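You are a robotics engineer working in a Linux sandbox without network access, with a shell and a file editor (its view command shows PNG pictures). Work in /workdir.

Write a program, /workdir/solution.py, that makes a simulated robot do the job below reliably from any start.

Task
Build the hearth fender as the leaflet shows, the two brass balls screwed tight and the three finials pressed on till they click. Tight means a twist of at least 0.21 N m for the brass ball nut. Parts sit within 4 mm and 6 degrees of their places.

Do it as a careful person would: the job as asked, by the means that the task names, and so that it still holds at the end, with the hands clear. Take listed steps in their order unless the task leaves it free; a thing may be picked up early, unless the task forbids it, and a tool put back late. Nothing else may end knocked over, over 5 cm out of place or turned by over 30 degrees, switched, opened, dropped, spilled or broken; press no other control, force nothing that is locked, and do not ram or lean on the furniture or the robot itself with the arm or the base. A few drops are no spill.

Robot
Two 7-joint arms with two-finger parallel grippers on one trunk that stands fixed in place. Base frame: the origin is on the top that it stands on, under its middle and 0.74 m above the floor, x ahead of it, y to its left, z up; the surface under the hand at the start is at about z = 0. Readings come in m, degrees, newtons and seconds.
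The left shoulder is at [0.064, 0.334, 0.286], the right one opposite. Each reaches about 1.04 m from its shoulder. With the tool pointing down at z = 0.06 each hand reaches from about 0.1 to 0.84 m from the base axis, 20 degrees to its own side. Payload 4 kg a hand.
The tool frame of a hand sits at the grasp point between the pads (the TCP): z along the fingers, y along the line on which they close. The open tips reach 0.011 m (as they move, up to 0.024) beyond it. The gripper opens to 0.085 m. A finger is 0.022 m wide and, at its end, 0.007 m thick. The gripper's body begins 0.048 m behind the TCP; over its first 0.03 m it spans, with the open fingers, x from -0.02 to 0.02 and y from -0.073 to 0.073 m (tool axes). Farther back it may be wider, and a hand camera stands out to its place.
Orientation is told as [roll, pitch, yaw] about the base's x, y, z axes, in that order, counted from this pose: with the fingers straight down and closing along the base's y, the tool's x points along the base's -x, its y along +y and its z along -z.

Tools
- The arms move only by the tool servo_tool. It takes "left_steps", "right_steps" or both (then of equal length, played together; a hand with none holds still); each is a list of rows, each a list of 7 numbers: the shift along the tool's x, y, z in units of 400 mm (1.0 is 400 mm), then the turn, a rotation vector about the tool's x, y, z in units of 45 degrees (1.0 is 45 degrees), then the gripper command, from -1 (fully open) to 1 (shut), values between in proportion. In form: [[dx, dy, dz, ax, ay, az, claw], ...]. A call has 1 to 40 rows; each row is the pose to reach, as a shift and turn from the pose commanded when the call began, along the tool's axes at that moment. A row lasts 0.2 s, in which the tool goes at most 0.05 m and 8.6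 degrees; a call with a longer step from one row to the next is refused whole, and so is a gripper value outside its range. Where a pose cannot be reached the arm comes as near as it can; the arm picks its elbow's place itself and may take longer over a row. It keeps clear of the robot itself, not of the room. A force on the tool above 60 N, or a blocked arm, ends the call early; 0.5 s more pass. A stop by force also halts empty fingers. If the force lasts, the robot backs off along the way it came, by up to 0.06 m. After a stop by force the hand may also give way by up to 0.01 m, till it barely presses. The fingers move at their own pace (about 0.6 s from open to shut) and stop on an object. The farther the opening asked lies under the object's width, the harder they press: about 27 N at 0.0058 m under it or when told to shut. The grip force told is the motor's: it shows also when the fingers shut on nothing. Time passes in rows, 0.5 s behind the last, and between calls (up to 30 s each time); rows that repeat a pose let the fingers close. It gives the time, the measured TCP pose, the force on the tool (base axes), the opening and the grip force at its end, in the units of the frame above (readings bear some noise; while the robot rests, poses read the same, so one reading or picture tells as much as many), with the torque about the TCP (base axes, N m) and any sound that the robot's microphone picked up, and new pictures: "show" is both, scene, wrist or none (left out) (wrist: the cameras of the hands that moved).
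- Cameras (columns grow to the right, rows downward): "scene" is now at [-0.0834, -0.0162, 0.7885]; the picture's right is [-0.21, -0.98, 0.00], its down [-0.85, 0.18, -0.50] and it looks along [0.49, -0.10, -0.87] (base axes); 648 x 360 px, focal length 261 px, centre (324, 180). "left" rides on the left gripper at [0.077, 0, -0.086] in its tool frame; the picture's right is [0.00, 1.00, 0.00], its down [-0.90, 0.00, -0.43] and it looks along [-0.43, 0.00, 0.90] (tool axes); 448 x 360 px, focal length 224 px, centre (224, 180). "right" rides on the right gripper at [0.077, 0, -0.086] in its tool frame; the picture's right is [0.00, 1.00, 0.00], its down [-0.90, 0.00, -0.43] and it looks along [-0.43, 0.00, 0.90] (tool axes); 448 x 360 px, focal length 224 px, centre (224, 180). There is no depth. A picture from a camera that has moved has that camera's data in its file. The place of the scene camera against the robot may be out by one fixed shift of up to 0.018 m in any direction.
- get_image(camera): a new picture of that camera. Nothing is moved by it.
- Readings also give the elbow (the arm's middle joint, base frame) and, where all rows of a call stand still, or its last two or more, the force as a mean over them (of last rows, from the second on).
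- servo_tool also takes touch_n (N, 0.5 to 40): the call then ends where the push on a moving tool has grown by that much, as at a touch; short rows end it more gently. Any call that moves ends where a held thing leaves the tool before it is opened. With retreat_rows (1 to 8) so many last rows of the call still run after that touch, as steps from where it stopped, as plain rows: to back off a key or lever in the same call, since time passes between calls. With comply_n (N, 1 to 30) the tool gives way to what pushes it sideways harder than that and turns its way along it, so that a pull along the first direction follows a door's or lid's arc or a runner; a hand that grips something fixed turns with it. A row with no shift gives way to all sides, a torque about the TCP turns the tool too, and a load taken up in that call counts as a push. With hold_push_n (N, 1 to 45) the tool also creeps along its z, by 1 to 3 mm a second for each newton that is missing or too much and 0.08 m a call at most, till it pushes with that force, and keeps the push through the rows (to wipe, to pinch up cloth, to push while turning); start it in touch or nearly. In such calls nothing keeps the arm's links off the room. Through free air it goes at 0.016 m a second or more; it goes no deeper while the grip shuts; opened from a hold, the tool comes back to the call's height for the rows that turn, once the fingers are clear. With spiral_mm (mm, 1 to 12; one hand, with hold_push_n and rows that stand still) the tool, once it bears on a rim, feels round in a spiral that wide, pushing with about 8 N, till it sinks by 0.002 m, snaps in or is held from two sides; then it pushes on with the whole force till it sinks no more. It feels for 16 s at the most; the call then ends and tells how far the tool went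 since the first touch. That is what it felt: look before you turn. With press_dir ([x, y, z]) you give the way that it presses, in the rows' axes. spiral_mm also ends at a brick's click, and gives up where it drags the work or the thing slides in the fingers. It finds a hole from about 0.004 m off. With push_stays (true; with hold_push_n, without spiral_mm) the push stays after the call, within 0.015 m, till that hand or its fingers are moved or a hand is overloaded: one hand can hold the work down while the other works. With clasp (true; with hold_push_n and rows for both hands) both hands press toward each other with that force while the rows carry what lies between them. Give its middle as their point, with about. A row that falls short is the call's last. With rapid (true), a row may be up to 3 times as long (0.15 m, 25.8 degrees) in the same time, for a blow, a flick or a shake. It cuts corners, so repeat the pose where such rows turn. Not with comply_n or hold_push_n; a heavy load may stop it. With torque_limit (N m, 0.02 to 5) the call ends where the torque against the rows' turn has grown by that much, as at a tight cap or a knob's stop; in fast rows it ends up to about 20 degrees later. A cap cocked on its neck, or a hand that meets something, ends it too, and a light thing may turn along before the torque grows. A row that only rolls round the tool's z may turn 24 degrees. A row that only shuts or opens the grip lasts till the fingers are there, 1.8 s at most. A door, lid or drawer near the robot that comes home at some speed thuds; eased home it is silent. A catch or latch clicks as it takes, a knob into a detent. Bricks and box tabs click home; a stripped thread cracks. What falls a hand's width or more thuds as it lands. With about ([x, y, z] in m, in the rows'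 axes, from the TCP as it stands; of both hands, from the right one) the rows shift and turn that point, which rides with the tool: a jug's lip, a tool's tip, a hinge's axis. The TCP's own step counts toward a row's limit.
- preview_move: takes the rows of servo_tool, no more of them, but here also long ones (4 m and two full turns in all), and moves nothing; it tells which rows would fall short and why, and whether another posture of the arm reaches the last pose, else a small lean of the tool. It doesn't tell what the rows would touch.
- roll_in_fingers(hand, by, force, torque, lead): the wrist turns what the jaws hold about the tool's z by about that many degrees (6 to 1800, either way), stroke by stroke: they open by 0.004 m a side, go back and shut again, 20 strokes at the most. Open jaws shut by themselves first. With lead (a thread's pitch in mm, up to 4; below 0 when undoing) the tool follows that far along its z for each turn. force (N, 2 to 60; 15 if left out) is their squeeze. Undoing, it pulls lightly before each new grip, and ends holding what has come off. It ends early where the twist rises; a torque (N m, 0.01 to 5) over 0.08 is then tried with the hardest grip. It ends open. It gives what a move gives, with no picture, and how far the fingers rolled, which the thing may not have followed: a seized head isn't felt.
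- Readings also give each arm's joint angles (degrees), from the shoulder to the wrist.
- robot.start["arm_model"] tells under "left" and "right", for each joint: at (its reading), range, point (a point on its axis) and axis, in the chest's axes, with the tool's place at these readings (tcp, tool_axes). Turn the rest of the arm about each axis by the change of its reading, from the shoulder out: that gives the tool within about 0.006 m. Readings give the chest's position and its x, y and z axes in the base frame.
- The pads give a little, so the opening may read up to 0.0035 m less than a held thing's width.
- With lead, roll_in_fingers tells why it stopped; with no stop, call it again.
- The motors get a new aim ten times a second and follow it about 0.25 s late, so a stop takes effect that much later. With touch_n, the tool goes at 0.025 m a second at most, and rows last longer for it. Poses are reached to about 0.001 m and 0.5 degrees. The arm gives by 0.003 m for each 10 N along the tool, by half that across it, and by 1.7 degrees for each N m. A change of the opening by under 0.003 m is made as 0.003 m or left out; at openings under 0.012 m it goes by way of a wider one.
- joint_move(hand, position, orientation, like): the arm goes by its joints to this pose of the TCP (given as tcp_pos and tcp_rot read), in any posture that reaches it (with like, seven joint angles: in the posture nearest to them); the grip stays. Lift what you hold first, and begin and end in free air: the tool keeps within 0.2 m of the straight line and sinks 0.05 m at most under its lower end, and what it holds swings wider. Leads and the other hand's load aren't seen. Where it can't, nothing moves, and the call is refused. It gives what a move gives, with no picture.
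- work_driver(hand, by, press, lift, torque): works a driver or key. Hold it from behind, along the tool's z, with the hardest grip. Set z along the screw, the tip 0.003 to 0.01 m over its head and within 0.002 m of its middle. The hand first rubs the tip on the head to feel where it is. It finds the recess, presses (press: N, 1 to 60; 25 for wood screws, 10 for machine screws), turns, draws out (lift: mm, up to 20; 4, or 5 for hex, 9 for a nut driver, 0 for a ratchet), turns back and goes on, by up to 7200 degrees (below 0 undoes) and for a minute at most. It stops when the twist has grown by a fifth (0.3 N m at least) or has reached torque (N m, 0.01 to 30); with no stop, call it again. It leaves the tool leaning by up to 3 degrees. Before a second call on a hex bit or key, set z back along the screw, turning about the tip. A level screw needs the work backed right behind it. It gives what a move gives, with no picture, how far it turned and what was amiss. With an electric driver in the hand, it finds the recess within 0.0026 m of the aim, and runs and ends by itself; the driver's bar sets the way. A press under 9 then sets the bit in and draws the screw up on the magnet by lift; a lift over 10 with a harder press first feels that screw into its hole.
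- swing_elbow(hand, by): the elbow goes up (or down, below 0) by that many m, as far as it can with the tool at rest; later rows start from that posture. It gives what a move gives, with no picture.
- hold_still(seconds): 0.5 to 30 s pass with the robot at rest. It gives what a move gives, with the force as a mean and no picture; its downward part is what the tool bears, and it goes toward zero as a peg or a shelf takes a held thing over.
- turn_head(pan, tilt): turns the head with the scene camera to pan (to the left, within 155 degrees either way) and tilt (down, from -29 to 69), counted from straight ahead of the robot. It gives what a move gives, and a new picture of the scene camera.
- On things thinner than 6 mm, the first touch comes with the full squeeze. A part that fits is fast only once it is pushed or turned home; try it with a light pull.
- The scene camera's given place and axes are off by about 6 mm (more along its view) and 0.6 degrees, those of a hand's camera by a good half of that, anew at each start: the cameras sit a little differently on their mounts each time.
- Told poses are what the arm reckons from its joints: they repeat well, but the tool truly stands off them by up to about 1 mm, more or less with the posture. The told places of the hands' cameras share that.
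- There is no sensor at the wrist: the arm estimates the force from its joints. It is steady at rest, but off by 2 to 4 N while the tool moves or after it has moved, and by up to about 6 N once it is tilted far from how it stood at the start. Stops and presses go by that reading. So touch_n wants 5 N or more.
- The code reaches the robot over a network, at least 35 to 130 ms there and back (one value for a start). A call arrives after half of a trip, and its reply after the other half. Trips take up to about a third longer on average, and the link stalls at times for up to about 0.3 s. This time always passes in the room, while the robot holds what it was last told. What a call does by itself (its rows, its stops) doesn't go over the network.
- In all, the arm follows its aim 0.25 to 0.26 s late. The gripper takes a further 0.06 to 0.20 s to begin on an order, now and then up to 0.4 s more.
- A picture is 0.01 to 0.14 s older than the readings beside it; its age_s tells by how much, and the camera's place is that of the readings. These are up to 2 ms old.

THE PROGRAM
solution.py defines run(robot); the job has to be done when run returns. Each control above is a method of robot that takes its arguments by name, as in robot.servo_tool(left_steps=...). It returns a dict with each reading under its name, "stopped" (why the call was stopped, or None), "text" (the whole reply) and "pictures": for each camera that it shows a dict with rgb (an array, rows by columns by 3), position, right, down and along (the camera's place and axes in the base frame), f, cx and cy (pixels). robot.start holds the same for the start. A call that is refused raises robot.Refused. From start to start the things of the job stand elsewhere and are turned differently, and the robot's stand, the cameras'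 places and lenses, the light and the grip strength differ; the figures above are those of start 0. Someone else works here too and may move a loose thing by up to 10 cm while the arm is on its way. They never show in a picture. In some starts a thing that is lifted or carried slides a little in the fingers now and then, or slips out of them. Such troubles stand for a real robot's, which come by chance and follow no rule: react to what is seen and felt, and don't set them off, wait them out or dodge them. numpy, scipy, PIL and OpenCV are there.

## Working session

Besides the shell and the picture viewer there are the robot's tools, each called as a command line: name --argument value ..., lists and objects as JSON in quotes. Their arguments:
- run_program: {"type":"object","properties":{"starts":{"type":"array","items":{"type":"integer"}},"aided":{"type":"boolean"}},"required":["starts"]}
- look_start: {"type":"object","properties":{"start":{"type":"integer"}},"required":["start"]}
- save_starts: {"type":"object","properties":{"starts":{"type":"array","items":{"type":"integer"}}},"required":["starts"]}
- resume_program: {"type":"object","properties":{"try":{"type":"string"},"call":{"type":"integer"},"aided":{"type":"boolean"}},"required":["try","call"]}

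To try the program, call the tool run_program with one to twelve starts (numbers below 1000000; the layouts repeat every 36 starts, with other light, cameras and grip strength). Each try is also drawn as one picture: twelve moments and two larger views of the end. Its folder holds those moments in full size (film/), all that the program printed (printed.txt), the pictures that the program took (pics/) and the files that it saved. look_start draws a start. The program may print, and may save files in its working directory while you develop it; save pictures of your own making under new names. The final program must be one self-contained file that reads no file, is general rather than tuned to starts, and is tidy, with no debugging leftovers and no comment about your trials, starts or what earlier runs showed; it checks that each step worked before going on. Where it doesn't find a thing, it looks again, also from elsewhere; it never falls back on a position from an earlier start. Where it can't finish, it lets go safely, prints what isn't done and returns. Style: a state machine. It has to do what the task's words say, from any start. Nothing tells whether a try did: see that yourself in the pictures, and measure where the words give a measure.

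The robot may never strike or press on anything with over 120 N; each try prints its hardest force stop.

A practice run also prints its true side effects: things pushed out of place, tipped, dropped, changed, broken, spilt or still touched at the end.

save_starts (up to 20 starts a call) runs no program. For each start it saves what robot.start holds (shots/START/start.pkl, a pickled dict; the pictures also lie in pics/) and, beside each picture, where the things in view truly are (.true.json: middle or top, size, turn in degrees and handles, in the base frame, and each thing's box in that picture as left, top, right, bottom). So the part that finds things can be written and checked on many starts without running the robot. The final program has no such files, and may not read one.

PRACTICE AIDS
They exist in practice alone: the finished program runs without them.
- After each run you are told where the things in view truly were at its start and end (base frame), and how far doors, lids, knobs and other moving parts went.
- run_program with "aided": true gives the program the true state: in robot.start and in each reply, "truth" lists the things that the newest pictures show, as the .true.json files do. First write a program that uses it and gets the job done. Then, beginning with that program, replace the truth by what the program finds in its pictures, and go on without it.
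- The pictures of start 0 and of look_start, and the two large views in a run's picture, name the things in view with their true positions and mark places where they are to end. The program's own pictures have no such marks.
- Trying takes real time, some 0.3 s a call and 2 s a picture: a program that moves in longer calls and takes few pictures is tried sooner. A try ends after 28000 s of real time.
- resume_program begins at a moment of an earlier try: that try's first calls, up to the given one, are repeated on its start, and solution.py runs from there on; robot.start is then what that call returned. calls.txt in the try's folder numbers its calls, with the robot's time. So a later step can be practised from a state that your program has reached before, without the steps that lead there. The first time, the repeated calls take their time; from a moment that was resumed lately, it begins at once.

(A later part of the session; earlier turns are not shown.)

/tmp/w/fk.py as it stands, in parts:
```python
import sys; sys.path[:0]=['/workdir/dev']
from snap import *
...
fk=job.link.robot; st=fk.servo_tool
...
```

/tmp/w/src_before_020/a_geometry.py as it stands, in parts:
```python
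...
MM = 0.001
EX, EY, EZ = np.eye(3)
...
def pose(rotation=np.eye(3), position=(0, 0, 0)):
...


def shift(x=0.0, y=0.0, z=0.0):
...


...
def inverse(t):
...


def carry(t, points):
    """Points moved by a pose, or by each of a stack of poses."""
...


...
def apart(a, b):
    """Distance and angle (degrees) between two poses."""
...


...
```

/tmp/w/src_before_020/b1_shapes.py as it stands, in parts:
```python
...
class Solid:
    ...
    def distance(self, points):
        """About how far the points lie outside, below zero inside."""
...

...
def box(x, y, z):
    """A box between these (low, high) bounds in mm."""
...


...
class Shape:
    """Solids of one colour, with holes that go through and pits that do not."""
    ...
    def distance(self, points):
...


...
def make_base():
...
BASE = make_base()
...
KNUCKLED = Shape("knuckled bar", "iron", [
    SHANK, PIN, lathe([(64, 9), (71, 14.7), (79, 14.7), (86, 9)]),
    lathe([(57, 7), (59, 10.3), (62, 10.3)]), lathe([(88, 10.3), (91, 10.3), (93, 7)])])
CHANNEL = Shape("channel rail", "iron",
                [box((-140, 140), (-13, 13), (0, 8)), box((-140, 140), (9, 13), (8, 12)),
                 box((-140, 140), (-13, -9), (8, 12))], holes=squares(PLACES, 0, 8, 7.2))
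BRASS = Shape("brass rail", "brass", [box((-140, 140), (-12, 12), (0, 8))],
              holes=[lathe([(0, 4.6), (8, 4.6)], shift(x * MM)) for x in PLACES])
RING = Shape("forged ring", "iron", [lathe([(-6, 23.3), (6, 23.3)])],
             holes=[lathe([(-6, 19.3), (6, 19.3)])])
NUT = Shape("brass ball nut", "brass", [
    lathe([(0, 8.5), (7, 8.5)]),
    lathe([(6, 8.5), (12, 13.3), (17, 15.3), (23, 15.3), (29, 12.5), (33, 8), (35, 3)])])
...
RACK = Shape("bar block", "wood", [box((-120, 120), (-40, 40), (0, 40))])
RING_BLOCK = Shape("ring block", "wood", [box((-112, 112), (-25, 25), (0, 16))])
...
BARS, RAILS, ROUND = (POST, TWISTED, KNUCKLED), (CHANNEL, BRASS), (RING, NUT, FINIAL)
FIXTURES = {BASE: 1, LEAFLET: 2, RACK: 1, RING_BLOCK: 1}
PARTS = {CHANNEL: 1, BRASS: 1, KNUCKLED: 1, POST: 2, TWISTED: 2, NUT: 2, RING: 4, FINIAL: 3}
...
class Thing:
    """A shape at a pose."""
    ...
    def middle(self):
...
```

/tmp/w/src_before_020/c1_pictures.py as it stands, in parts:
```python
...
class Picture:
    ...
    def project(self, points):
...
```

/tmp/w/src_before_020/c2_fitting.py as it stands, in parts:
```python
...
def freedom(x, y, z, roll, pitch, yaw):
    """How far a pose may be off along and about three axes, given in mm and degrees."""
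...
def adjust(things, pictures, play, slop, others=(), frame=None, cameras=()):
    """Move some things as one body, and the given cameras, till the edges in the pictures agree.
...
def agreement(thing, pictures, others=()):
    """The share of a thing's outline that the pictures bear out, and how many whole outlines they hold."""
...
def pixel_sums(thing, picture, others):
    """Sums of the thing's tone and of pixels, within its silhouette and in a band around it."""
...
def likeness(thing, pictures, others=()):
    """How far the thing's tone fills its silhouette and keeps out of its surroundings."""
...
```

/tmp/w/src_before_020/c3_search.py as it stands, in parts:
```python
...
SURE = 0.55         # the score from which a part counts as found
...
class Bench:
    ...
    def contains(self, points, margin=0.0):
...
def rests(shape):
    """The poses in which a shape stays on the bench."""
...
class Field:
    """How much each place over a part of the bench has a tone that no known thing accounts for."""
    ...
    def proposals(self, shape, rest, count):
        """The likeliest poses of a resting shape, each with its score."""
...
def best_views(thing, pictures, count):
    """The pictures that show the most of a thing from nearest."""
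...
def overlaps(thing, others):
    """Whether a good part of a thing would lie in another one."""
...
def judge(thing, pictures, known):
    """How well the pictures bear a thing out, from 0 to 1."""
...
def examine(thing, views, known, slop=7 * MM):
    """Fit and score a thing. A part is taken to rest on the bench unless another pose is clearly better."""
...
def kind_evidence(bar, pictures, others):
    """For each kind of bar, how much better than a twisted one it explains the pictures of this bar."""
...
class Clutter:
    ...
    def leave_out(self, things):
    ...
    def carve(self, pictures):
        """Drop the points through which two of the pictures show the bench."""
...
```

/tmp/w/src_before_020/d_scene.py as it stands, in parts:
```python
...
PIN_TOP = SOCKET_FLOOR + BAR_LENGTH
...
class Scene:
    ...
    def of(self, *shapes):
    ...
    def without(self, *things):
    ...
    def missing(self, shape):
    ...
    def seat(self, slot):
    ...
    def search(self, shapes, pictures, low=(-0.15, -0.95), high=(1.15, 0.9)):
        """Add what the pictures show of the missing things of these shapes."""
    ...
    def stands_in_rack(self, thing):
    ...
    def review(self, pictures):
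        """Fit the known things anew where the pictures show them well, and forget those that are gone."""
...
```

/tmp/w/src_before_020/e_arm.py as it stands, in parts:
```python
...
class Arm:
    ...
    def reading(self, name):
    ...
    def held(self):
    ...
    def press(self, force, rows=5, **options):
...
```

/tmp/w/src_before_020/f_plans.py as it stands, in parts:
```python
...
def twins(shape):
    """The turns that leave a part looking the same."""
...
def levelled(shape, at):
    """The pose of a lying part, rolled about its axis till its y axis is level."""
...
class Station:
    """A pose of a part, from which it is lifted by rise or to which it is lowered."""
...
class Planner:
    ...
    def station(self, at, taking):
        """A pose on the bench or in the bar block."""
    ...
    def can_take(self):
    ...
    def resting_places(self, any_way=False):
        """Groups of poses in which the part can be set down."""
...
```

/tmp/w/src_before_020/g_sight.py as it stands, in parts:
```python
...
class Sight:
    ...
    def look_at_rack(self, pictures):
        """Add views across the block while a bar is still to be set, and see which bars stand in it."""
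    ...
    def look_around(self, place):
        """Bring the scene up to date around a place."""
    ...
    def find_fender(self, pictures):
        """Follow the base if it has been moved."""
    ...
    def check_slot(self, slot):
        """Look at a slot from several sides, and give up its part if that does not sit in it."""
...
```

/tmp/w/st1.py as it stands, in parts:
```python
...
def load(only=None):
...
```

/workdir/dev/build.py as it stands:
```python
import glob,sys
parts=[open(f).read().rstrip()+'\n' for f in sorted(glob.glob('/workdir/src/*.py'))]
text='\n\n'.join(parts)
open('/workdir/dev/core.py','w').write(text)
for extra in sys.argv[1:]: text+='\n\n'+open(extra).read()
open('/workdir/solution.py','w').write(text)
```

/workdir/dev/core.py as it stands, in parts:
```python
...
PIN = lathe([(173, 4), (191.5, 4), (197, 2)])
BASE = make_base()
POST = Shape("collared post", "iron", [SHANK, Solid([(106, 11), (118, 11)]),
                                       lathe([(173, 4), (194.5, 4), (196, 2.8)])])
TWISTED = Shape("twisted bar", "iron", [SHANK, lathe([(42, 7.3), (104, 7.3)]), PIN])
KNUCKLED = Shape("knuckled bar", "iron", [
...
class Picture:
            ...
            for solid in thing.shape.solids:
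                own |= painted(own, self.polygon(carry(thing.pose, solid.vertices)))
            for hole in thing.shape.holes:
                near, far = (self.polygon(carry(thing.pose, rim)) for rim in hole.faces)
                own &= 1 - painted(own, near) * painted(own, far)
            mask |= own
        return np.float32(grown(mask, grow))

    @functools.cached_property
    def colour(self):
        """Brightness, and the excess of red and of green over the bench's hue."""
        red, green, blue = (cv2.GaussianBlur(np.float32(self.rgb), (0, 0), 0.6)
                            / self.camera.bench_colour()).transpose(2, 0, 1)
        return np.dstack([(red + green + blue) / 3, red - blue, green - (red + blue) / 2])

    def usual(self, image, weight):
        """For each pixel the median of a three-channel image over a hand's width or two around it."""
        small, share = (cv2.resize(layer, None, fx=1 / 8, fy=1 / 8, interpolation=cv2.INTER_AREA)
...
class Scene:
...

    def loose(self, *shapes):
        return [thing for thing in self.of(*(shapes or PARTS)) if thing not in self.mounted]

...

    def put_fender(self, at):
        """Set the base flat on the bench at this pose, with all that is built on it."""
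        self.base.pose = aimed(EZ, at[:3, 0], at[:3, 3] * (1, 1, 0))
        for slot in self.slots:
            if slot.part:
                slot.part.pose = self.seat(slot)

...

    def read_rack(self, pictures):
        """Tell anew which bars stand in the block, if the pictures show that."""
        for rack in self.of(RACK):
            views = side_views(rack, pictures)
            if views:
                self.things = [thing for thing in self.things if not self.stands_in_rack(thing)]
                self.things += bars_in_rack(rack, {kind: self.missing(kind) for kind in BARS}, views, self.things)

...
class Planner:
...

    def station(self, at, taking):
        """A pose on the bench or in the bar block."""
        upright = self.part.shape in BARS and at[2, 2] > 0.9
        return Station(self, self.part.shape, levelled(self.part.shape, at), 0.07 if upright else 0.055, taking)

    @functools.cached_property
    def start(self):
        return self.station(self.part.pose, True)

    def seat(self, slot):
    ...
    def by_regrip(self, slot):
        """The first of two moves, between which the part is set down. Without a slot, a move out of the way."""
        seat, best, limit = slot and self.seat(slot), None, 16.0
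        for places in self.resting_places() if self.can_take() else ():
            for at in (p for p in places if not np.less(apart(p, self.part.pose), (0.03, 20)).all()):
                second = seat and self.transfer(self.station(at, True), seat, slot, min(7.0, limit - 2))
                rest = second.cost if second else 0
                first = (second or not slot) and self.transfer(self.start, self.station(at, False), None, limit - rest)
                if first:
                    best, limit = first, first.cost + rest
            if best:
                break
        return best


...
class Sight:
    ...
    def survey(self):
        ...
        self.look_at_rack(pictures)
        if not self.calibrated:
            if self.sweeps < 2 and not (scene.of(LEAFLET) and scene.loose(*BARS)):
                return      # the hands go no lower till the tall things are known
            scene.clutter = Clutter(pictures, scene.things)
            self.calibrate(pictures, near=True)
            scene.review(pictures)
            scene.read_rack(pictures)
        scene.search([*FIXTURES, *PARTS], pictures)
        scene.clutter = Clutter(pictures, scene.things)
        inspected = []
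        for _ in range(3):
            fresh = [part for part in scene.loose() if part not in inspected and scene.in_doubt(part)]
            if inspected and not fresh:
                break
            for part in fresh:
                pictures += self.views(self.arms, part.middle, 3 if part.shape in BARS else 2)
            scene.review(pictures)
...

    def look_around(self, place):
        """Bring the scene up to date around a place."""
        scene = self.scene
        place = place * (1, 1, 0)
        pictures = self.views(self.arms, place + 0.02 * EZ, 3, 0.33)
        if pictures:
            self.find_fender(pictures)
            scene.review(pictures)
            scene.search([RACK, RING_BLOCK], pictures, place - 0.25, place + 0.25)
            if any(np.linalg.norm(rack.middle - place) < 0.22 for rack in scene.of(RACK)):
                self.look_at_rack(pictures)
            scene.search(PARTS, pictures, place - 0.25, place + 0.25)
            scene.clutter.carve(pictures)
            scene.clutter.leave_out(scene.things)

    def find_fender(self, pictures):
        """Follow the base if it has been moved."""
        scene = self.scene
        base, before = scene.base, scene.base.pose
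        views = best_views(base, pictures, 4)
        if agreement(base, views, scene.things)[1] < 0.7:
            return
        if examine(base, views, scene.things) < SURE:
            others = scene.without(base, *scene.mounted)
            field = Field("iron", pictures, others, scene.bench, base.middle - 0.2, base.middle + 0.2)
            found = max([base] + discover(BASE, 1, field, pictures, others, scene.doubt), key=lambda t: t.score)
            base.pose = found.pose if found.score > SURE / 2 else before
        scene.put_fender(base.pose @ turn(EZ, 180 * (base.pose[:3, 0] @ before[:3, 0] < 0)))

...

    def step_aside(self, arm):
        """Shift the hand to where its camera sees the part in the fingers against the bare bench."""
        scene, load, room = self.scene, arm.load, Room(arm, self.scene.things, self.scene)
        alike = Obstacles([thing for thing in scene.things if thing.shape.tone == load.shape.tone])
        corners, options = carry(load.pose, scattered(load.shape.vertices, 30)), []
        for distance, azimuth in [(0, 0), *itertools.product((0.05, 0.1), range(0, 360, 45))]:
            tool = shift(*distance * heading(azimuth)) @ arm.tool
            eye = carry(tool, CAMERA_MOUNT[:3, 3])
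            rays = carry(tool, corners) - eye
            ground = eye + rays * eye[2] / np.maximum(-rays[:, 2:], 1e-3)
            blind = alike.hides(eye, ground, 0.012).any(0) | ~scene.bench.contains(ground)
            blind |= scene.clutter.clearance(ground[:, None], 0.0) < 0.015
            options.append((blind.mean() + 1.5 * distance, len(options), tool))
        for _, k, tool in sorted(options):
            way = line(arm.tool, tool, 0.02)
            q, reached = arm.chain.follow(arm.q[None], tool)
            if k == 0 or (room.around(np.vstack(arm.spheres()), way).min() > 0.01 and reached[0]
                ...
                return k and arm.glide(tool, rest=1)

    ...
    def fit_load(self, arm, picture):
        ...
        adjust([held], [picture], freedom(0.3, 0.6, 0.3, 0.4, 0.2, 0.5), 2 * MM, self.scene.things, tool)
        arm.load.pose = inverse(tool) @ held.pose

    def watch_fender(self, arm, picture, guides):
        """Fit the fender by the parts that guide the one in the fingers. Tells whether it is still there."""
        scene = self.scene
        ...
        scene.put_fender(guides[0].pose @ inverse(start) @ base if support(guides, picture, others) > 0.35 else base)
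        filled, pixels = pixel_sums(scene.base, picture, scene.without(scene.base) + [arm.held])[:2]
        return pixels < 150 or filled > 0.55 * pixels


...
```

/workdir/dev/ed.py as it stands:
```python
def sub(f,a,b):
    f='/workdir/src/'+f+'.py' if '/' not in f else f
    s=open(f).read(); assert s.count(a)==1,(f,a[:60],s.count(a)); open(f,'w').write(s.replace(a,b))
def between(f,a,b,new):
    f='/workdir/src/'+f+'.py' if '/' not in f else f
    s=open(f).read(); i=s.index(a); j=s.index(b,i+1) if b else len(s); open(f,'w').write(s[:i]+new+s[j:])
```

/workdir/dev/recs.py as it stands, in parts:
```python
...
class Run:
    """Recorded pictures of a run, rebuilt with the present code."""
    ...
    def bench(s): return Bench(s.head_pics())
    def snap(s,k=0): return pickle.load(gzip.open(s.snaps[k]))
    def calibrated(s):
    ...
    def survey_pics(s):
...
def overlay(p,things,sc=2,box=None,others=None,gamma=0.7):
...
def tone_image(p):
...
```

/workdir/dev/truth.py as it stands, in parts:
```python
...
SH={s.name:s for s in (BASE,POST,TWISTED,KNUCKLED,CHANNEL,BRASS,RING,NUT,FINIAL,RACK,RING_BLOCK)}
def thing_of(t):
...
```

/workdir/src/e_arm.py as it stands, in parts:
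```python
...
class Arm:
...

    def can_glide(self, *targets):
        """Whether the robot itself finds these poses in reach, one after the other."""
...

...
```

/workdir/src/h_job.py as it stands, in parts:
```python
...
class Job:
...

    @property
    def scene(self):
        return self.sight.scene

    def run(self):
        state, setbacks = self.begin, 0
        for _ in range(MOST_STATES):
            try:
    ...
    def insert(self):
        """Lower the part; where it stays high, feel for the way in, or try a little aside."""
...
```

```bash
cd /workdir && cat > /tmp/w/e1.py <<'EOF'
import sys; sys.path.insert(0,'/workdir/dev')
from ed import *
sub('e_arm','''    def can_glide(self''','''    def ease(self):
        """Take back a push, which would drive the hand down once the fingers open."""
        if self.reading("contact_force")[2] > 7:
            self.press(3, 3)

    def can_glide(self''')
sub('d_scene','''    def loose(self, *shapes):''','''    @property
    def next_slots(self):
        """The open slots of the leaflet's first unfinished step."""
        open_slots = [slot for slot in self.slots if slot.part is None]
        return [slot for slot in open_slots if slot.step == open_slots[0].step]

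    def loose(self, *shapes):''')
sub('d_scene','''    def put_fender(self, at):''','''    def is_on(self, part, slot):
        """Whether a part has been left on its way down into a slot."""
        seated = Thing(slot.shape, self.seat(slot))
        way = part.middle - seated.middle
        return (part.shape is slot.shape and np.hypot(*way[:2]) < 7 * MM and way[2] > -5 * MM
                and min(apart(seated.pose @ twin, part.pose)[1] for twin in twins(part.shape)) < 12)

    def put_fender(self, at):''')
sub('d_scene','''    def read_rack(self, pictures):''','''    def search_slots(self, pictures):
        """Add the missing parts that have been left in or over their slots."""
        for slot in self.next_slots:
            if self.missing(slot.shape):
                trials = [Thing(slot.shape, shift(z=z) @ self.seat(slot)) for z in np.arange(0, slot.entry + 0.01, 0.008)]
                views = best_views(trials[0], pictures, 4)
                part = max(trials, key=lambda trial: np.subtract(*likeness(trial, views, self.things)))
                if examine(part, views, self.things) > SURE and not overlaps(part, self.loose()):
                    self.things.append(part)

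    def read_rack(self, pictures):''')
sub('g_sight','''        scene.search([*FIXTURES, *PARTS], pictures)
''','''        if scene.mounted:
            scene.search_slots(pictures)
        scene.search([*FIXTURES, *PARTS], pictures)
''')
between('g_sight','    def look_around(self','    def find_fender(self','''    def look_around(self, place):
        """Bring the scene up to date around a place."""
        scene, place = self.scene, place * (1, 1, 0)
        at_fender = scene.base.shape.distance(carry(inverse(scene.base.pose), place[None] + 0.03 * EZ))[0] < 0.06
        pictures = self.views(self.arms, place + (0.1 if at_fender else 0.02) * EZ, 3, 0.33)
        if not pictures:
            return
        self.find_fender(pictures)
        scene.review(pictures)
        scene.search([RACK, RING_BLOCK], pictures, place - 0.25, place + 0.25)
        if any(np.linalg.norm(rack.middle - place) < 0.22 for rack in scene.of(RACK)):
            self.look_at_rack(pictures)
        if at_fender:
            scene.search_slots(pictures)
            self.check_rings(pictures)
        scene.search(PARTS, pictures, place - 0.25, place + 0.25)
        scene.clutter.carve(pictures)
        scene.clutter.leave_out(scene.things)

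    def check_rings(self, pictures):
        """Give up the rings that have fallen out, and with them the brass rail if it is not yet fastened."""
        scene = self.scene
        for slot in scene.slots if scene.loose(NUT) and not set(scene.of(NUT)) & set(scene.mounted) else ():
            if slot.shape is RING and slot.part and likeness(slot.part, pictures, scene.things)[0] < 0.4:
                if not self.check_slot(slot):
                    next(slot for slot in scene.slots if slot.shape is BRASS).part = None

''')
sub('g_sight','''    def step_aside(self, arm):''','''    def watch_part(self, part, picture):
        """Fit a part that is about to be taken. Tells whether it, or the block that it stands in, is still there."""
        scene = self.scene
        racks = scene.of(RACK) if scene.stands_in_rack(part) else []
        for thing in (part, *racks):
            fit, others = Thing(thing.shape, thing.pose), scene.without(thing)
            play = freedom(4, 4, 0.3, 0.4, 0.4, 2) if racks else freedom(8, 8, 0.3, 0.2, 0.2, 8)
            adjust([fit], [picture], play, 4 * MM, others)
            if (np.linalg.norm(fit.middle - thing.middle) < (4 if racks else 6.5) * MM
                    and apart(fit.pose, thing.pose)[1] < 7 and likeness(fit, [picture], others)[0] > 0.5):
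                part.pose = fit.pose if thing is part else part.pose
                return True
        return False

    def step_aside(self, arm):''')
sub('g_sight','''        arm.load.pose = inverse(tool) @ held.pose
''','''        arm.load.pose = inverse(tool) @ held.pose
        if held.shape is CHANNEL:
            arm.load.pose[1, 3] = 0     # it hides the fender from the camera, so both are better left to the arm
''')
sub('g_sight','''        filled, pixels = pixel_sums(scene.base, picture, scene.without(scene.base) + [arm.held])[:2]
        return pixels < 150 or filled > 0.55 * pixels''','''        others = scene.without(scene.base) + [arm.held]
        sums = [pixel_sums(Thing(shape, scene.base.pose), picture, others) for shape in (BASE, FEET)]
        return all(pixels < 150 or filled > 0.55 * pixels for filled, pixels, _, _ in sums)''')
sub('b1_shapes','''BASE = make_base()
''','''BASE = make_base()
FEET = Shape("ends of the base's feet", "iron", [box((x - 10, x + 10), (y - 14, y + 14), (0, 12))
                                                 for x in (-90, 90) for y in (-54, 54)])
''')
between('f_plans','    def station(self, at, taking):','    @functools.cached_property\n    def start','''    def station(self, at, taking):
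        """A pose on the bench, in the bar block or on the fender."""
        shape, base = self.part.shape, self.scene.base
        rise = 0.07 if shape in BARS and at[2, 2] > 0.9 else 0.055
        if (np.abs(carry(inverse(base.pose) @ at, shape.middle)[:2]) < (0.145, 0.016)).all():
            rise = max(rise, PIN_TOP + 0.03 - carry(at, shape.vertices)[:, 2].min())
        return Station(self, shape, levelled(shape, at), rise, taking)

''')
sub('f_plans','for places in self.resting_places() if self.can_take() else ():','for places in self.resting_places(any_way=not slot) if self.can_take() else ():')
EOF
python3 /tmp/w/e1.py && python3 dev/build.py && cat /tmp/w/fk.py dev/fake.py | head -120
```

```text
import sys; sys.path[:0]=['/workdir/dev']
from snap import *
# run the state machine on the fake robot, with sight stubbed
job=job_at(sys.argv[1],0); S=Sight
S.picture=lambda s,a:type('P',(),dict(pose=a.tool@CAMERA_MOUNT))()
S.fit_load=lambda *a:None; S.watch_fender=lambda *a:True; Scene.sits=lambda *a:True; S.look_around=lambda *a:None
import core; core.adjust=lambda *a,**k:None; core.likeness=lambda *a:(1,0); core.examine=lambda *a:1
fk=job.link.robot; st=fk.servo_tool
def servo(**k):
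    r=st(**k); m=job.move
    if m:
        r[m.arm.side+'_finger_gap']=max(r[m.arm.side+'_finger_gap'],m.hold.width)
        if k.get('touch_n') and m.arm.load and job.put:
            job.link.reply=r; h=job.height()-(RESTS_AT.get(m.part.shape,0) if m.slot else 0)
            if h<0: r[m.arm.side+'_tcp_pos'][2]-=h
        if k.get('hold_push_n'): r['text']='heard: snap'
    return r
fk.servo_tool=servo
def roll(**k):
    fk.state[k['hand']+'_tcp_pos'][2]-=0.0075; return dict(fk.state,text='torque asked')
fk.roll_in_fingers=roll
job.sight.park(job.arms[0]); job.sight.park(job.arms[1])
job.begin=job.choose; job.run(); print(fk.calls,fk.state['time'])
"""Kinematic stand-in for the robot, for testing planners offline."""
import pickle,numpy as np
import core
from core import *
class Fake:
    class Refused(Exception): pass
    def __init__(s,n):
        s.start=pickle.load(open(f'/workdir/shots/{n%36}/start.pkl','rb')); s.state=dict(s.start); s.state['stopped']=None; s.state['text']=''
        ch=pose(np.array(s.start["chest axes"]).T, s.start["chest position"])
        s.ch={k:Chain(s.start['arm_model'][k],ch) for k in('left','right')}; s.calls=0
    def put(s,side,q):
        t=s.ch[side].forward(q[None])[0][0]; s.state=dict(s.state)
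        s.state[side+'_joint angles']=np.degrees(q).tolist(); s.state[side+'_tcp_pos']=t[:3,3].tolist()
        s.state[side+'_tcp_rot']=Rotation.from_matrix(t[:3,:3]@TOOL_DOWN).as_euler('xyz',degrees=True).tolist()
    def joint_move(s,hand,position,orientation,like):
        q=np.radians(like); s.state['time']+=1+np.abs(np.degrees(q)-s.state[hand+'_joint angles']).max()/30; s.put(hand,q); s.calls+=1; return s.state
    def servo_tool(s,left_steps=None,right_steps=None,**k):
        for side,rows in(('left',left_steps),('right',right_steps)):
            if not rows: continue
            q=np.radians(s.state[side+'_joint angles'])[None]; t0=s.ch[side].forward(q)[0][0]
            for r in rows:
                t=t0@pose(Rotation.from_rotvec(np.array(r[3:6])*np.pi/4).as_matrix(),np.array(r[:3])*0.4)
                q,ok=s.ch[side].follow(q,t)
            s.put(side,q[0]); s.state[side+'_finger_gap']=max(0.012,(1-rows[-1][6])/2*FULL_GAP); s.state['time']+=0.5+0.2*len(rows)
        s.calls+=1; return s.state
    def roll_in_fingers(s,**k): return dict(s.state,text="twist")
    def turn_head(s,**k): return s.state
    def preview_move(s,**k): return dict(text='every row is in reach')
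    def get_image(s,camera): return dict(pictures={camera:None})
```

```bash
cd /workdir && cat > /tmp/w/e2.py <<'EOF'
import sys; sys.path.insert(0,'/workdir/dev')
from ed import *
between('g_sight','    def check_rings(self','    def find_fender(self','''    def check_rings(self, pictures):
        """Give up the rings that have fallen out, and with them the brass rail, as long as no nut holds that."""
        scene = self.scene
        for slot in () if any(part.shape is NUT for part in scene.mounted) else scene.slots:
            if (slot.shape is RING and slot.part and likeness(slot.part, pictures, scene.things)[0] < 0.4
                    and not self.check_slot(slot)):
                next(slot for slot in scene.slots if slot.shape is BRASS).part = None

''')
sub('g_sight','# it hides the fender from the camera, so both are better left to the arm',"# the pads centre it; it hides the fender, which would show the camera's error")
sub('/tmp/w/fk.py',"core.examine=lambda *a:1","core.examine=lambda *a:1; core.orient=lambda *a:1")
EOF
python3 /tmp/w/e2.py && python3 dev/build.py && time python3 /tmp/w/fk.py 015_start3; python3 -m pyflakes dev/core.py 2>/dev/null
```

```text
Step 2: a collared post is in place
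Step 2: a collared post is in place
Step 3: a knuckled bar is in place
Step 3: a twisted bar is in place
Step 3: a twisted bar is in place
Step 4: a channel rail is in place
Step 5: a forged ring is in place
Step 5: a forged ring is in place
Step 5: a forged ring is in place
Step 5: a forged ring is in place
Step 6: a brass rail is in place
Step 7: a brass ball nut is in place
Step 7: a brass ball nut is in place
Step 8: a bud finial is in place
Step 8: a bud finial is in place
Step 8: a bud finial is in place
The fender is built.
407 795.00589227074
real	1m9.882s
user	1m9.454s
sys	0m0.156s
```

```bash
cd /workdir && for r in 016_start65 016_start69 016_start59; do echo "=== $r"; grep -n "knuckled\|SETBACK\|^== survey\|PRINT\|DEV" runs/$r/log.txt | cut -c1-170 | head -24; ls runs/$r/snap* | xargs -n1 basename | tr '\n' ' '; done
```

```text
=== 016_start65
4:== survey cpu 3 real 30
97:!! SETBACK the collared post is not where it was
99:PRINT Setback: the collared post is not where it was
185:PRINT Step 2: a collared post is in place
230:PRINT Step 2: a collared post is in place
232:== survey cpu 109 real 741
301:== survey cpu 151 real 927
369:== survey cpu 211 real 1147
428:== survey cpu 272 real 1332
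487:== survey cpu 322 real 1512
508:PRINT Not done: knuckled bar (step 3), twisted bar (step 3), twisted bar (step 3), channel rail (step 4), forged ring (step 5), forged ring (step 5), forged ring (ste
snap_0068.pkl snap_0088.pkl snap_0122.pkl snap_0151.pkl snap_0200.pkl snap_0249.pkl snap_0289.pkl snap_0328.pkl === 016_start69
4:== survey cpu 3 real 34
68:    knuckled bar [1.15, 0.067, 0.013] z[1.0, -0.04, -0.09] 0.56
129:PRINT Step 2: a collared post is in place
178:PRINT Step 2: a collared post is in place
186:!! SETBACK the twisted bar is not where it was
188:PRINT Setback: the twisted bar is not where it was
212:    knuckled bar [1.167, 0.061, 0.005] z[0.98, -0.11, -0.19] 0.61
232:!! SETBACK the twisted bar is not where it was
234:PRINT Setback: the twisted bar is not where it was
258:    knuckled bar [1.167, 0.061, 0.005] z[0.98, -0.11, -0.19] 0.61
278:!! SETBACK the twisted bar is not where it was
280:PRINT Setback: the twisted bar is not where it was
304:    knuckled bar [1.167, 0.061, 0.005] z[0.98, -0.11, -0.19] 0.61
324:!! SETBACK the twisted bar is not where it was
326:PRINT Setback: the twisted bar is not where it was
350:    knuckled bar [1.167, 0.061, 0.005] z[0.98, -0.11, -0.19] 0.61
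370:!! SETBACK the twisted bar is not where it was
372:PRINT Setback: the twisted bar is not where it was
396:    knuckled bar [1.167, 0.061, 0.005] z[0.98, -0.11, -0.19] 0.61
416:!! SETBACK the twisted bar is not where it was
418:PRINT Setback: the twisted bar is not where it was
442:    knuckled bar [1.167, 0.061, 0.005] z[0.98, -0.11, -0.19] 0.61
462:!! SETBACK the twisted bar is not where it was
464:PRINT Setback: the twisted bar is not where it was
snap_0059.pkl snap_0095.pkl snap_0129.pkl snap_0150.pkl snap_0171.pkl snap_0192.pkl snap_0213.pkl snap_0234.pkl snap_0255.pkl snap_0276.pkl snap_0297.pkl snap_0318.pkl snap_0339.pkl snap_0360.pkl snap_0381.pkl snap_0402.pkl snap_0423.pkl === 016_start59
4:== survey cpu 2 real 41
65:    knuckled bar [0.39, 0.242, 0.013] z[-0.95, 0.31, -0.09] 0.98
125:PRINT Step 2: a collared post is in place
172:PRINT Step 2: a collared post is in place
174:  move knuckled bar [0.39, 0.242, 0.013] z[-0.95, 0.31, -0.09] 0.98 right to [0.733, 0.05, 0.008] cost 6.4 grip [-0.017, 0.0, 0.118] lean 20 open 0.036000000000000004
179:  move knuckled bar [0.39, 0.242, 0.013] z[-0.95, 0.31, -0.09] 0.98 right to [0.733, 0.05, 0.008] cost 6.4 grip [-0.017, 0.0, 0.118] lean 20 open 0.036000000000000004
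182:  move knuckled bar [0.39, 0.242, 0.013] z[-0.95, 0.31, -0.09] 0.98 right to [0.733, 0.05, 0.008] cost 8.0 grip [-0.015, 0.0, 0.115] lean 5 open 0.036000000000000004
185:  move knuckled bar [0.39, 0.242, 0.013] z[-0.95, 0.31, -0.09] 0.98 right to [0.733, 0.05, 0.008] cost 8.1 grip [-0.015, 0.0, 0.115] lean 5 open 0.036000000000000004
188:  move knuckled bar [0.39, 0.242, 0.013] z[-0.95, 0.31, -0.09] 0.98 right to [0.733, 0.05, 0.008] cost 8.2 grip [-0.017, 0.0, 0.139] lean 5 open 0.036000000000000004
191:  move knuckled bar [0.39, 0.242, 0.013] z[-0.95, 0.31, -0.09] 0.98 right to [0.733, 0.05, 0.008] cost 8.3 grip [-0.017, 0.0, 0.139] lean 5 open 0.036000000000000004
194:  move knuckled bar [0.39, 0.242, 0.013] z[-0.95, 0.31, -0.09] 0.98 left to [0.733, 0.05, 0.008] cost 8.7 grip [-0.015, 0.0, 0.115] lean 5 open 0.036000000000000004
201:  pre knuckled bar [0.392, 0.24, 0.013] z[-0.95, 0.31, -0.09] 0.98 support 0.8 like [0.99, 0.01] moved [0.2, 0.7, -1.7] [0.0, -0.0, -0.0]  [-0.08, 0.0, 0.09]
238:  move knuckled bar [0.732, 0.05, 0.106] z[0.0, 0.0, 1.0] 0.86 left to slot 2 cost 1.2 grip [-0.001, 0.0, 0.165] lean 15 open 0.036000000000000004
244:  pre knuckled bar [0.732, 0.049, 0.106] z[0.01, 0.0, 1.0] 0.86 support 0.82 like [0.68, 0.0] moved [0.2, -0.0, -0.0] [0.2, 0.2, 0.1]  [0.09, 0.0, 0.13]
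283:PRINT Step 3: a knuckled bar is in place
330:PRINT Step 3: a twisted bar is in place
338:!! SETBACK the twisted bar is not where it was
340:PRINT Setback: the twisted bar is not where it was
386:!! SETBACK the twisted bar is not where it was
388:PRINT Setback: the twisted bar is not where it was
433:!! SETBACK the twisted bar is not where it was
435:PRINT Setback: the twisted bar is not where it was
480:!! SETBACK the twisted bar is not where it was
482:PRINT Setback: the twisted bar is not where it was
snap_0055.pkl snap_0090.pkl snap_0122.pkl snap_0124.pkl snap_0156.pkl snap_0188.pkl snap_0220.pkl snap_0244.pkl snap_0267.pkl snap_0290.pkl snap_0313.pkl snap_0336.pkl snap_0359.pkl snap_0382.pkl snap_0405.pkl snap_0428.pkl snap_0451.pkl snap_0474.pkl snap_0497.pkl snap_0520.pkl snap_0543.pkl 
```

```bash
cd /workdir && sed -n 174,197p runs/016_start59/log.txt | cut -c1-330; sed -n 55,80p runs/016_start65/log.txt | cut -c1-150; sed -n 55,80p runs/016_start69/log.txt | cut -c1-150; ls runs/016_start65 runs/016_start65/film | head -40; cat dev/recs.py
```

```text
  move knuckled bar [0.39, 0.242, 0.013] z[-0.95, 0.31, -0.09] 0.98 right to [0.733, 0.05, 0.008] cost 6.4 grip [-0.017, 0.0, 0.118] lean 20 open 0.036000000000000004
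== approach cpu 71 real 629
  #123 servo r t306 [0.4096, -0.2163, 0.8633] [21.0, 78.7, -148.2] F [-0.6, -2.0, 1.7] g 0.0364  
  #124 joint l t311 [0.4091, 0.2167, 0.8632] [-21.6, 78.8, 147.5] F [-0.8, -4.2, 0.1] g 0.0851  
== choose cpu 72 real 639
  move knuckled bar [0.39, 0.242, 0.013] z[-0.95, 0.31, -0.09] 0.98 right to [0.733, 0.05, 0.008] cost 6.4 grip [-0.017, 0.0, 0.118] lean 20 open 0.036000000000000004
== approach cpu 74 real 641
== choose cpu 75 real 641
  move knuckled bar [0.39, 0.242, 0.013] z[-0.95, 0.31, -0.09] 0.98 right to [0.733, 0.05, 0.008] cost 8.0 grip [-0.015, 0.0, 0.115] lean 5 open 0.036000000000000004
== approach cpu 77 real 644
== choose cpu 78 real 645
  move knuckled bar [0.39, 0.242, 0.013] z[-0.95, 0.31, -0.09] 0.98 right to [0.733, 0.05, 0.008] cost 8.1 grip [-0.015, 0.0, 0.115] lean 5 open 0.036000000000000004
== approach cpu 80 real 646
== choose cpu 81 real 647
  move knuckled bar [0.39, 0.242, 0.013] z[-0.95, 0.31, -0.09] 0.98 right to [0.733, 0.05, 0.008] cost 8.2 grip [-0.017, 0.0, 0.139] lean 5 open 0.036000000000000004
== approach cpu 83 real 650
== choose cpu 84 real 651
  move knuckled bar [0.39, 0.242, 0.013] z[-0.95, 0.31, -0.09] 0.98 right to [0.733, 0.05, 0.008] cost 8.3 grip [-0.017, 0.0, 0.139] lean 5 open 0.036000000000000004
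== approach cpu 85 real 652
== choose cpu 86 real 653
  move knuckled bar [0.39, 0.242, 0.013] z[-0.95, 0.31, -0.09] 0.98 left to [0.733, 0.05, 0.008] cost 8.7 grip [-0.015, 0.0, 0.115] lean 5 open 0.036000000000000004
== approach cpu 88 real 655
  #125 servo l t329 [0.4091, 0.2166, 0.8632] [-21.4, 78.8, 147.7] F [-0.9, -4.2, 0.1] g 0.036  
  #126 joint r t330 [0.4096, -0.2163, 0.8633] [21.0, 78.7, -148.2] F [-0.6, -2.0, 1.9] g 0.0364  
  #55 joint l t134 [0.3715, 0.0552, 0.1828] [0.0, -18.3, 90.2] F [0.6, 0.4, 1.0] g 0.0851  
  #56 pic left
  #57 joint l t139 [0.3462, 0.0798, 0.1822] [0.0, -18.4, 0.2] F [0.5, 1.2, 2.2] g 0.0851  
  #58 pic left
  #59 joint l t142 [0.3498, 0.0926, 0.1819] [0.1, -18.5, -30.0] F [0.7, -1.3, 1.5] g 0.0851  
  #60 pic left
  #61 joint l t176 [0.5537, 0.4278, 0.2922] [-0.1, -15.1, 44.7] F [1.0, 0.4, 1.7] g 0.0851  
  #62 joint l t178 [0.2445, 0.6832, 0.1689] [0.1, -18.3, 120.0] F [1.1, -0.9, -0.3] g 0.0851  
  #63 pic left
  #64 joint l t184 [0.2447, 0.7267, 0.169] [0.0, -18.3, -120.0] F [-0.2, -1.2, 1.2] g 0.0851  
  #65 pic left
  #66 joint l t189 [0.2073, 0.7052, 0.1694] [-0.2, -18.4, -0.1] F [1.6, 0.8, 2.1] g 0.0851  
  #67 pic left
    fender base [0.37, 0.08, 0.023] z[0.0, 0.0, 1.0] 0.55
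    leaflet [0.624, 0.062, 0.132] z[-0.0, 0.0, 1.0] 0.47
    leaflet [0.304, 0.893, 0.132] z[0.0, -0.0, 1.0] 0.30
    bar block [0.392, 0.378, 0.02] z[0.0, -0.0, 1.0] 0.91
    ring block [0.27, -0.234, 0.008] z[0.0, 0.0, 1.0] 0.90
    collared post [0.392, 0.378, 0.106] z[-0.0, -0.01, 1.0] 0.65
    collared post [0.387, 0.425, 0.106] z[-0.01, -0.0, 1.0] 0.63
    twisted bar [0.397, 0.33, 0.107] z[-0.0, -0.0, 1.0] 0.65
    twisted bar [0.383, 0.473, 0.107] z[-0.0, -0.0, 1.0] 0.59
    channel rail [0.175, 0.036, 0.006] z[0.0, -0.0, 1.0] 0.76
    brass rail [0.482, 0.14, 0.004] z[-0.0, 0.0, 1.0] 0.64
    brass ball nut [0.493, -0.352, 0.015] z[-0.84, 0.43, 0.34] 0.88
    brass ball nut [0.344, -0.156, 0.018] z[0.0, 0.0, 1.0] 0.99
  #55 joint r t175 [0.5157, -0.1277, 0.1639] [0.1, -18.5, -0.1] F [-0.1, 0.3, -1.4] g 0.0852  
  #56 pic right
  #57 joint r t182 [0.5522, -0.1061, 0.1634] [0.0, -18.3, -120.2] F [0.7, -0.6, 0.2] g 0.0852  
  #58 pic right
    fender base [0.499, 0.005, 0.023] z[0.0, 0.0, 1.0] 0.83
    leaflet [0.515, -0.291, 0.132] z[-0.0, -0.0, 1.0] 0.67
    bar block [0.799, 0.034, 0.02] z[0.0, -0.0, 1.0] 0.95
    ring block [0.215, 0.079, 0.008] z[0.0, -0.0, 1.0] 0.95
    collared post [0.799, 0.034, 0.106] z[-0.0, -0.0, 1.0] 0.71
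    collared post [0.846, 0.025, 0.106] z[-0.0, -0.0, 1.0] 0.71
    twisted bar [0.752, 0.042, 0.107] z[0.0, 0.01, 1.0] 0.62
    twisted bar [0.893, 0.016, 0.107] z[-0.0, 0.01, 1.0] 0.59
    channel rail [0.408, 0.295, 0.006] z[0.0, -0.0, 1.0] 0.78
    knuckled bar [1.15, 0.067, 0.013] z[1.0, -0.04, -0.09] 0.56
    brass ball nut [0.247, -0.036, 0.017] z[0.0, -0.0, 1.0] 0.98
    brass ball nut [0.181, -0.034, 0.015] z[-0.93, -0.11, 0.34] 0.88
    forged ring [0.083, 0.145, 0.023] z[0.64, -0.77, -0.0] 0.98
    forged ring [0.345, -0.134, 0.023] z[0.79, -0.62, -0.0] 0.92
    forged ring [0.454, 0.159, 0.023] z[0.62, -0.79, 0.0] 0.97
    forged ring [0.217, -0.219, 0.023] z[0.31, -0.95, -0.0] 0.95
    bud finial [0.078, -0.095, 0.012] z[0.72, 0.7, 0.02] 0.94
    bud finial [0.148, -0.094, 0.012] z[-0.88, -0.48, 0.02] 0.98
    bud finial [0.283, 0.175, 0.012] z[0.87, -0.49, 0.02] 0.99
    clutter 20758 cams ['[0.1, -3.7, -1.3] [-0.4, -0.2, -0.2]', '[-0.5, 3.3, 5.1] [0.3, 0.1, 0.3]']
== choose cpu 94 real 553
  move collared post [0.799, 0.034, 0.106] z[-0.0, -0.0, 1.0] 0.71 left to slot 0 cost 1.6 grip [0.005, 0.0, 0.177] lean 25 open 0.036000000000000004
runs/016_start65:
calls.txt
cases.pkl
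film
film.png
log.txt
ov
printed.txt
rec.pkl
snap_0068.pkl
snap_0088.pkl
snap_0122.pkl
snap_0151.pkl
snap_0200.pkl
snap_0249.pkl
snap_0289.pkl
snap_0328.pkl
solution.py

runs/016_start65/film:
00_0s.png
01_19s.png
02_60s.png
03_97s.png
04_125s.png
05_189s.png
06_288s.png
07_359s.png
08_446s.png
09_573s.png
10_834s.png
11_918s.png
import sys; sys.path[:0]=['/workdir/dev']
import pickle,glob,gzip
from core import *
def rundir(run): return sorted(glob.glob('/workdir/runs/%s*'%run))[0]
def calls(run):
    f=open(rundir(run)+'/rec.pkl','rb'); yield (0,'start',{},pickle.load(f)); n=0
    while True:
        try: c,k,r=pickle.load(f)
        except Exception: return
        n+=1; yield n,c,k,r
def tool_of(r,side):
    return pose(Rotation.from_euler("xyz",r[side+"_tcp_rot"],degrees=True).as_matrix()@TOOL_DOWN,r[side+"_tcp_pos"])
from mont import mont
from truth import thing_of,SH
SH['leaflet']=LEAFLET
class L0:
    def __init__(s,r): s.reply=r
class Run:
    """Recorded pictures of a run, rebuilt with the present code."""
    def __init__(s,run,upto=10**9):
        s.dir=rundir(run); s.raw={}; s.heads=[]; s.cams={k:Camera() for k in('left','right','scene')}; s.truth={}; s.replies={}; s.first=None
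        for n,c,k,r in calls(run):
            if n>upto: break
            if isinstance(r,str): continue
            if n==0: s.link=L0(r); s.arms={k:Arm(s.link,k) for k in('left','right')}; s.arms['left'].other,s.arms['right'].other=s.arms['right'],s.arms['left']; last=r; s.first=r.get('truth')
            if 'left_tcp_pos' in r: last={a:b for a,b in r.items() if a!='pictures'}
            if c=='turn_head': s.heads.append((last,r['pictures']['scene']))
            if c=='get_image': s.raw[n]=(k['camera'],last,r['pictures'][k['camera']]); s.truth[n]=r.get('truth')
        s.snaps=sorted(glob.glob(s.dir+'/snap*'))
    def head_pics(s):
        P=[]
        for reply,data in s.heads[:2]:
            s.link.reply=reply; p=Picture(data,s.cams['scene'],[Thing(MAST,np.eye(4))]+[x for a in s.arms.values() for x in a.body(a.q)]); p.camera.learn(p); P.append(p)
        return P
    def bench(s): return Bench(s.head_pics())
    def snap(s,k=0): return pickle.load(gzip.open(s.snaps[k]))
    def calibrated(s):
        for k,(e,c) in s.snap()['cams'].items(): s.cams[k].error=e
        return s
    def pic(s,n,learn=False):
        side,reply,data=s.raw[n]; s.link.reply=reply; a=s.arms[side]
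        p=Picture(data,s.cams[side],a.in_own_picture()+a.other.body(a.other.q)+[Thing(MAST,np.eye(4))],s.bench); p.n=n; p.side=side
        if learn: p.camera.learn(p)
        return p
    def survey_pics(s):
        n0=s.snap()['n'] if s.snaps else 10**9
        P=[s.pic(n) for n in s.raw if n<=n0]
        for p in P:
            if p.eye[2]>0.42: p.camera.learn(p)
        return P
    def true_things(s,upto=None):
        n0=upto or (s.snap()['n'] if s.snaps else 10**9); out={}
        for tr in [s.first]+[s.truth[n] for n in s.raw if n<=n0]:
            for t in tr or (): out[t['name'],tuple(np.round(t['centre'],2))]=t
        return list(out.values())
def overlay(p,things,sc=2,box=None,others=None,gamma=0.7):
    im=np.uint8(255*(p.rgb/255)**gamma); im=cv2.resize(im,None,fx=sc,fy=sc,interpolation=cv2.INTER_CUBIC)
    for t in things:
        o=Outline(t,p,Obstacles([x for x in (others or things) if x is not t]))
        for (u,v),k in zip((p.project(carry(t.pose,o.points))+0.5)*sc-0.5,o.outer):
            cv2.circle(im,(int(u*4),int(v*4)),2,(255,0,0) if k else (0,255,0),-1,shift=2)
    if box is not None:
        c=(p.project(np.array(box[0]))+.5)*sc; im=cv2.getRectSubPix(im,(box[1],box[2]),(float(round(c[0])),float(round(c[1]))))
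    return im
def tone_image(p):
    t=p.tones; return np.uint8((np.dstack([t['wood']+t['brass'],t['brass']+0.35*t['bench'],t['iron']]).clip(0,1)*255)*(0.3+0.7*p.clear*(0.5+0.5*p.over_bench))[...,None])
```

```bash
cd /workdir && for n in 29 33; do python3 - <<EOF
import json,glob
seen={}
for f in sorted(glob.glob('shots/$n/pics/*.true.json')):
    d=json.load(open(f))
    for t in (d if isinstance(d,list) else d.get('things',[])):
        seen[t['name']]=t
for k,t in seen.items():
    if 'knuck' in k or 'base' in k or 'block' in k: print($n,k,{a:b for a,b in t.items() if a in('centre','tilt','turn','size','yaw')})
EOF
done; ls runs/009_start29 runs/009_start33 | head -30
```

```text
29 fender base {'centre': [0.371, 0.081, 0.023], 'size': [0.29, 0.138, 0.046], 'yaw': -94.0, 'tilt': 0}
29 knuckled bar {'centre': [0.531, 0.132, 0.013], 'size': [0.03, 0.03, 0.197], 'yaw': 28.0, 'tilt': 95}
33 fender base {'centre': [0.499, 0.005, 0.023], 'size': [0.29, 0.138, 0.046], 'yaw': -169.0, 'tilt': 0}
33 knuckled bar {'centre': [0.561, -0.161, 0.013], 'size': [0.03, 0.03, 0.197], 'yaw': 106.0, 'tilt': 95}
runs/009_start29:
calls.txt
data.pkl
film
film.png
pics
printed.txt
solution.py

runs/009_start33:
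calls.txt
data.pkl
film
film.png
pics
printed.txt
solution.py
```

```bash
cd /workdir && cat > /tmp/w/kb.py <<'EOF'
import os; os.environ['OPENBLAS_NUM_THREADS']='1'
import sys; sys.path[:0]=['/workdir/dev']
from recs import *
import json
ims=[]
for run,lay in (('016_start65',29),('016_start69',33)):
    R=Run(run,upto=70).calibrated(); P=R.survey_pics(); s=R.snap(0)
    things=[Thing(SH[a],p) for a,p,_ in s['things']]
    t=[t for f in sorted(glob.glob(f'/workdir/shots/{lay}/pics/*.true.json')) for t in (lambda d:d if isinstance(d,list) else d['things'])(json.load(open(f))) if 'knuck' in t['name']][0]
    k=thing_of(t); V=best_views(k,P,5); print(run,t,[v.n for v in V])
    for v in V[:3]:
        ims.append(overlay(v,[k],2,(k.middle,440,360),things+[k]))
    for v in V[:3]:
        c=v.project(k.middle); ims.append(cv2.getRectSubPix(cv2.resize(tone_image(v),None,fx=2,fy=2),(440,360),(float(2*c[0]),float(2*c[1]))))
    kn=[x for x in things if x.shape is not KNUCKLED]
    print('judge',judge(k,V,kn),agreement(k,V,kn),likeness(k,V,kn)); print('examine',examine(k,V,kn),k.middle,k.pose[:3,2],kind_evidence(k,V,kn).values())
    F=Field('iron',P,kn,R.bench,(-0.15,-0.95),(1.15,0.9))
    for rest in rests(KNUCKLED):
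        print([(round(c,2),np.round(Thing(KNUCKLED,a).middle[:2],2).tolist()) for c,a in F.proposals(KNUCKLED,rest,8)])
    print('contains',R.bench.contains(k.middle,0.04),R.bench.low,R.bench.high,R.bench.axes)
cv2.imwrite('/tmp/a.png',np.vstack([np.hstack(ims[i:i+3]) for i in range(0,len(ims),3)])[:,:,::-1])
EOF
python3 /tmp/w/kb.py
```

```text
016_start65 {'name': 'knuckled bar', 'centre': [0.531, 0.132, 0.013], 'size': [0.03, 0.03, 0.197], 'yaw': 28.0, 'tilt': 95, 'foot_top_z': [-0.012, 0.038], 'box': [167, 163, 269, 178]} [47, 56, 60, 58, 45]
judge 0.0 (np.float64(0.4038784375853674), np.float64(1.2250626851760487)) (np.float64(0.10185171462394096), np.float64(0.2553963426553378))
examine 0.0 [0.52619446 0.13028917 0.01287209] [ 0.40980164 -0.90766093 -0.09063245] dict_values([np.float64(0.0), np.float64(0.0), np.float64(-0.050315944376950056)])
[(np.float32(0.45), [0.28, 0.7]), (np.float32(0.45), [0.49, 0.69]), (np.float32(0.45), [0.34, 0.69]), (np.float32(0.46), [0.44, 0.69]), (np.float32(0.46), [0.23, 0.71]), (np.float32(0.43), [0.39, 0.69]), (np.float32(0.47), [0.34, 0.71]), (np.float32(0.44), [0.23, 0.69])]
[(np.float32(0.3), [0.55, 0.77]), (np.float32(0.31), [0.55, 0.79]), (np.float32(0.32), [0.56, 0.74]), (np.float32(0.31), [0.55, 0.79]), (np.float32(0.3), [0.55, 0.8]), (np.float32(0.31), [0.56, 0.74]), (np.float32(0.28), [0.55, 0.81]), (np.float32(0.27), [0.7, 0.28])]
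contains True [-1.544 -0.064] [0.536 0.768] [[ 0. -1.  0.]
 [ 1.  0.  0.]]
016_start69 {'name': 'knuckled bar', 'centre': [0.561, -0.161, 0.013], 'size': [0.03, 0.03, 0.197], 'yaw': 106.0, 'tilt': 95, 'foot_top_z': [-0.011, 0.037], 'box': [0, 186, 21, 215]} [58, 56, 47, 54, 37]
judge 0.3265470528232786 (np.float64(0.5664056603798471), np.float64(4.061881736140786)) (np.float64(0.7732774110715018), np.float64(0.24072367431488997))
examine 0.35373445963109745 [ 0.56182228 -0.16152913  0.01287193] [ 0.95746199  0.27394448 -0.09066948] dict_values([np.float64(-0.0062156097004023424), np.float64(0.0), np.float64(-0.002728025265820573)])
[(np.float32(0.58), [0.56, -0.16]), (np.float32(0.43), [1.15, 0.12]), (np.float32(0.43), [0.59, -0.15]), (np.float32(0.4), [1.06, 0.11]), (np.float32(0.4), [1.14, 0.07]), (np.float32(0.39), [1.13, 0.01]), (np.float32(0.43), [0.52, -0.18]), (np.float32(0.44), [0.22, 0.08])]
[(np.float32(0.28), [0.51, -0.18]), (np.float32(0.29), [0.49, -0.18]), (np.float32(0.27), [0.48, -0.19]), (np.float32(0.3), [0.07, 0.02]), (np.float32(0.22), [0.55, -0.18]), (np.float32(0.28), [0.5, -0.18]), (np.float32(0.29), [0.07, 0.01]), (np.float32(0.24), [0.07, -0.0])]
contains True [-0.064 -0.408] [2.008 0.432] [[ 1.000000e+00 -6.123234e-17  0.000000e+00]
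 [ 6.123234e-17  1.000000e+00  0.000000e+00]]
```

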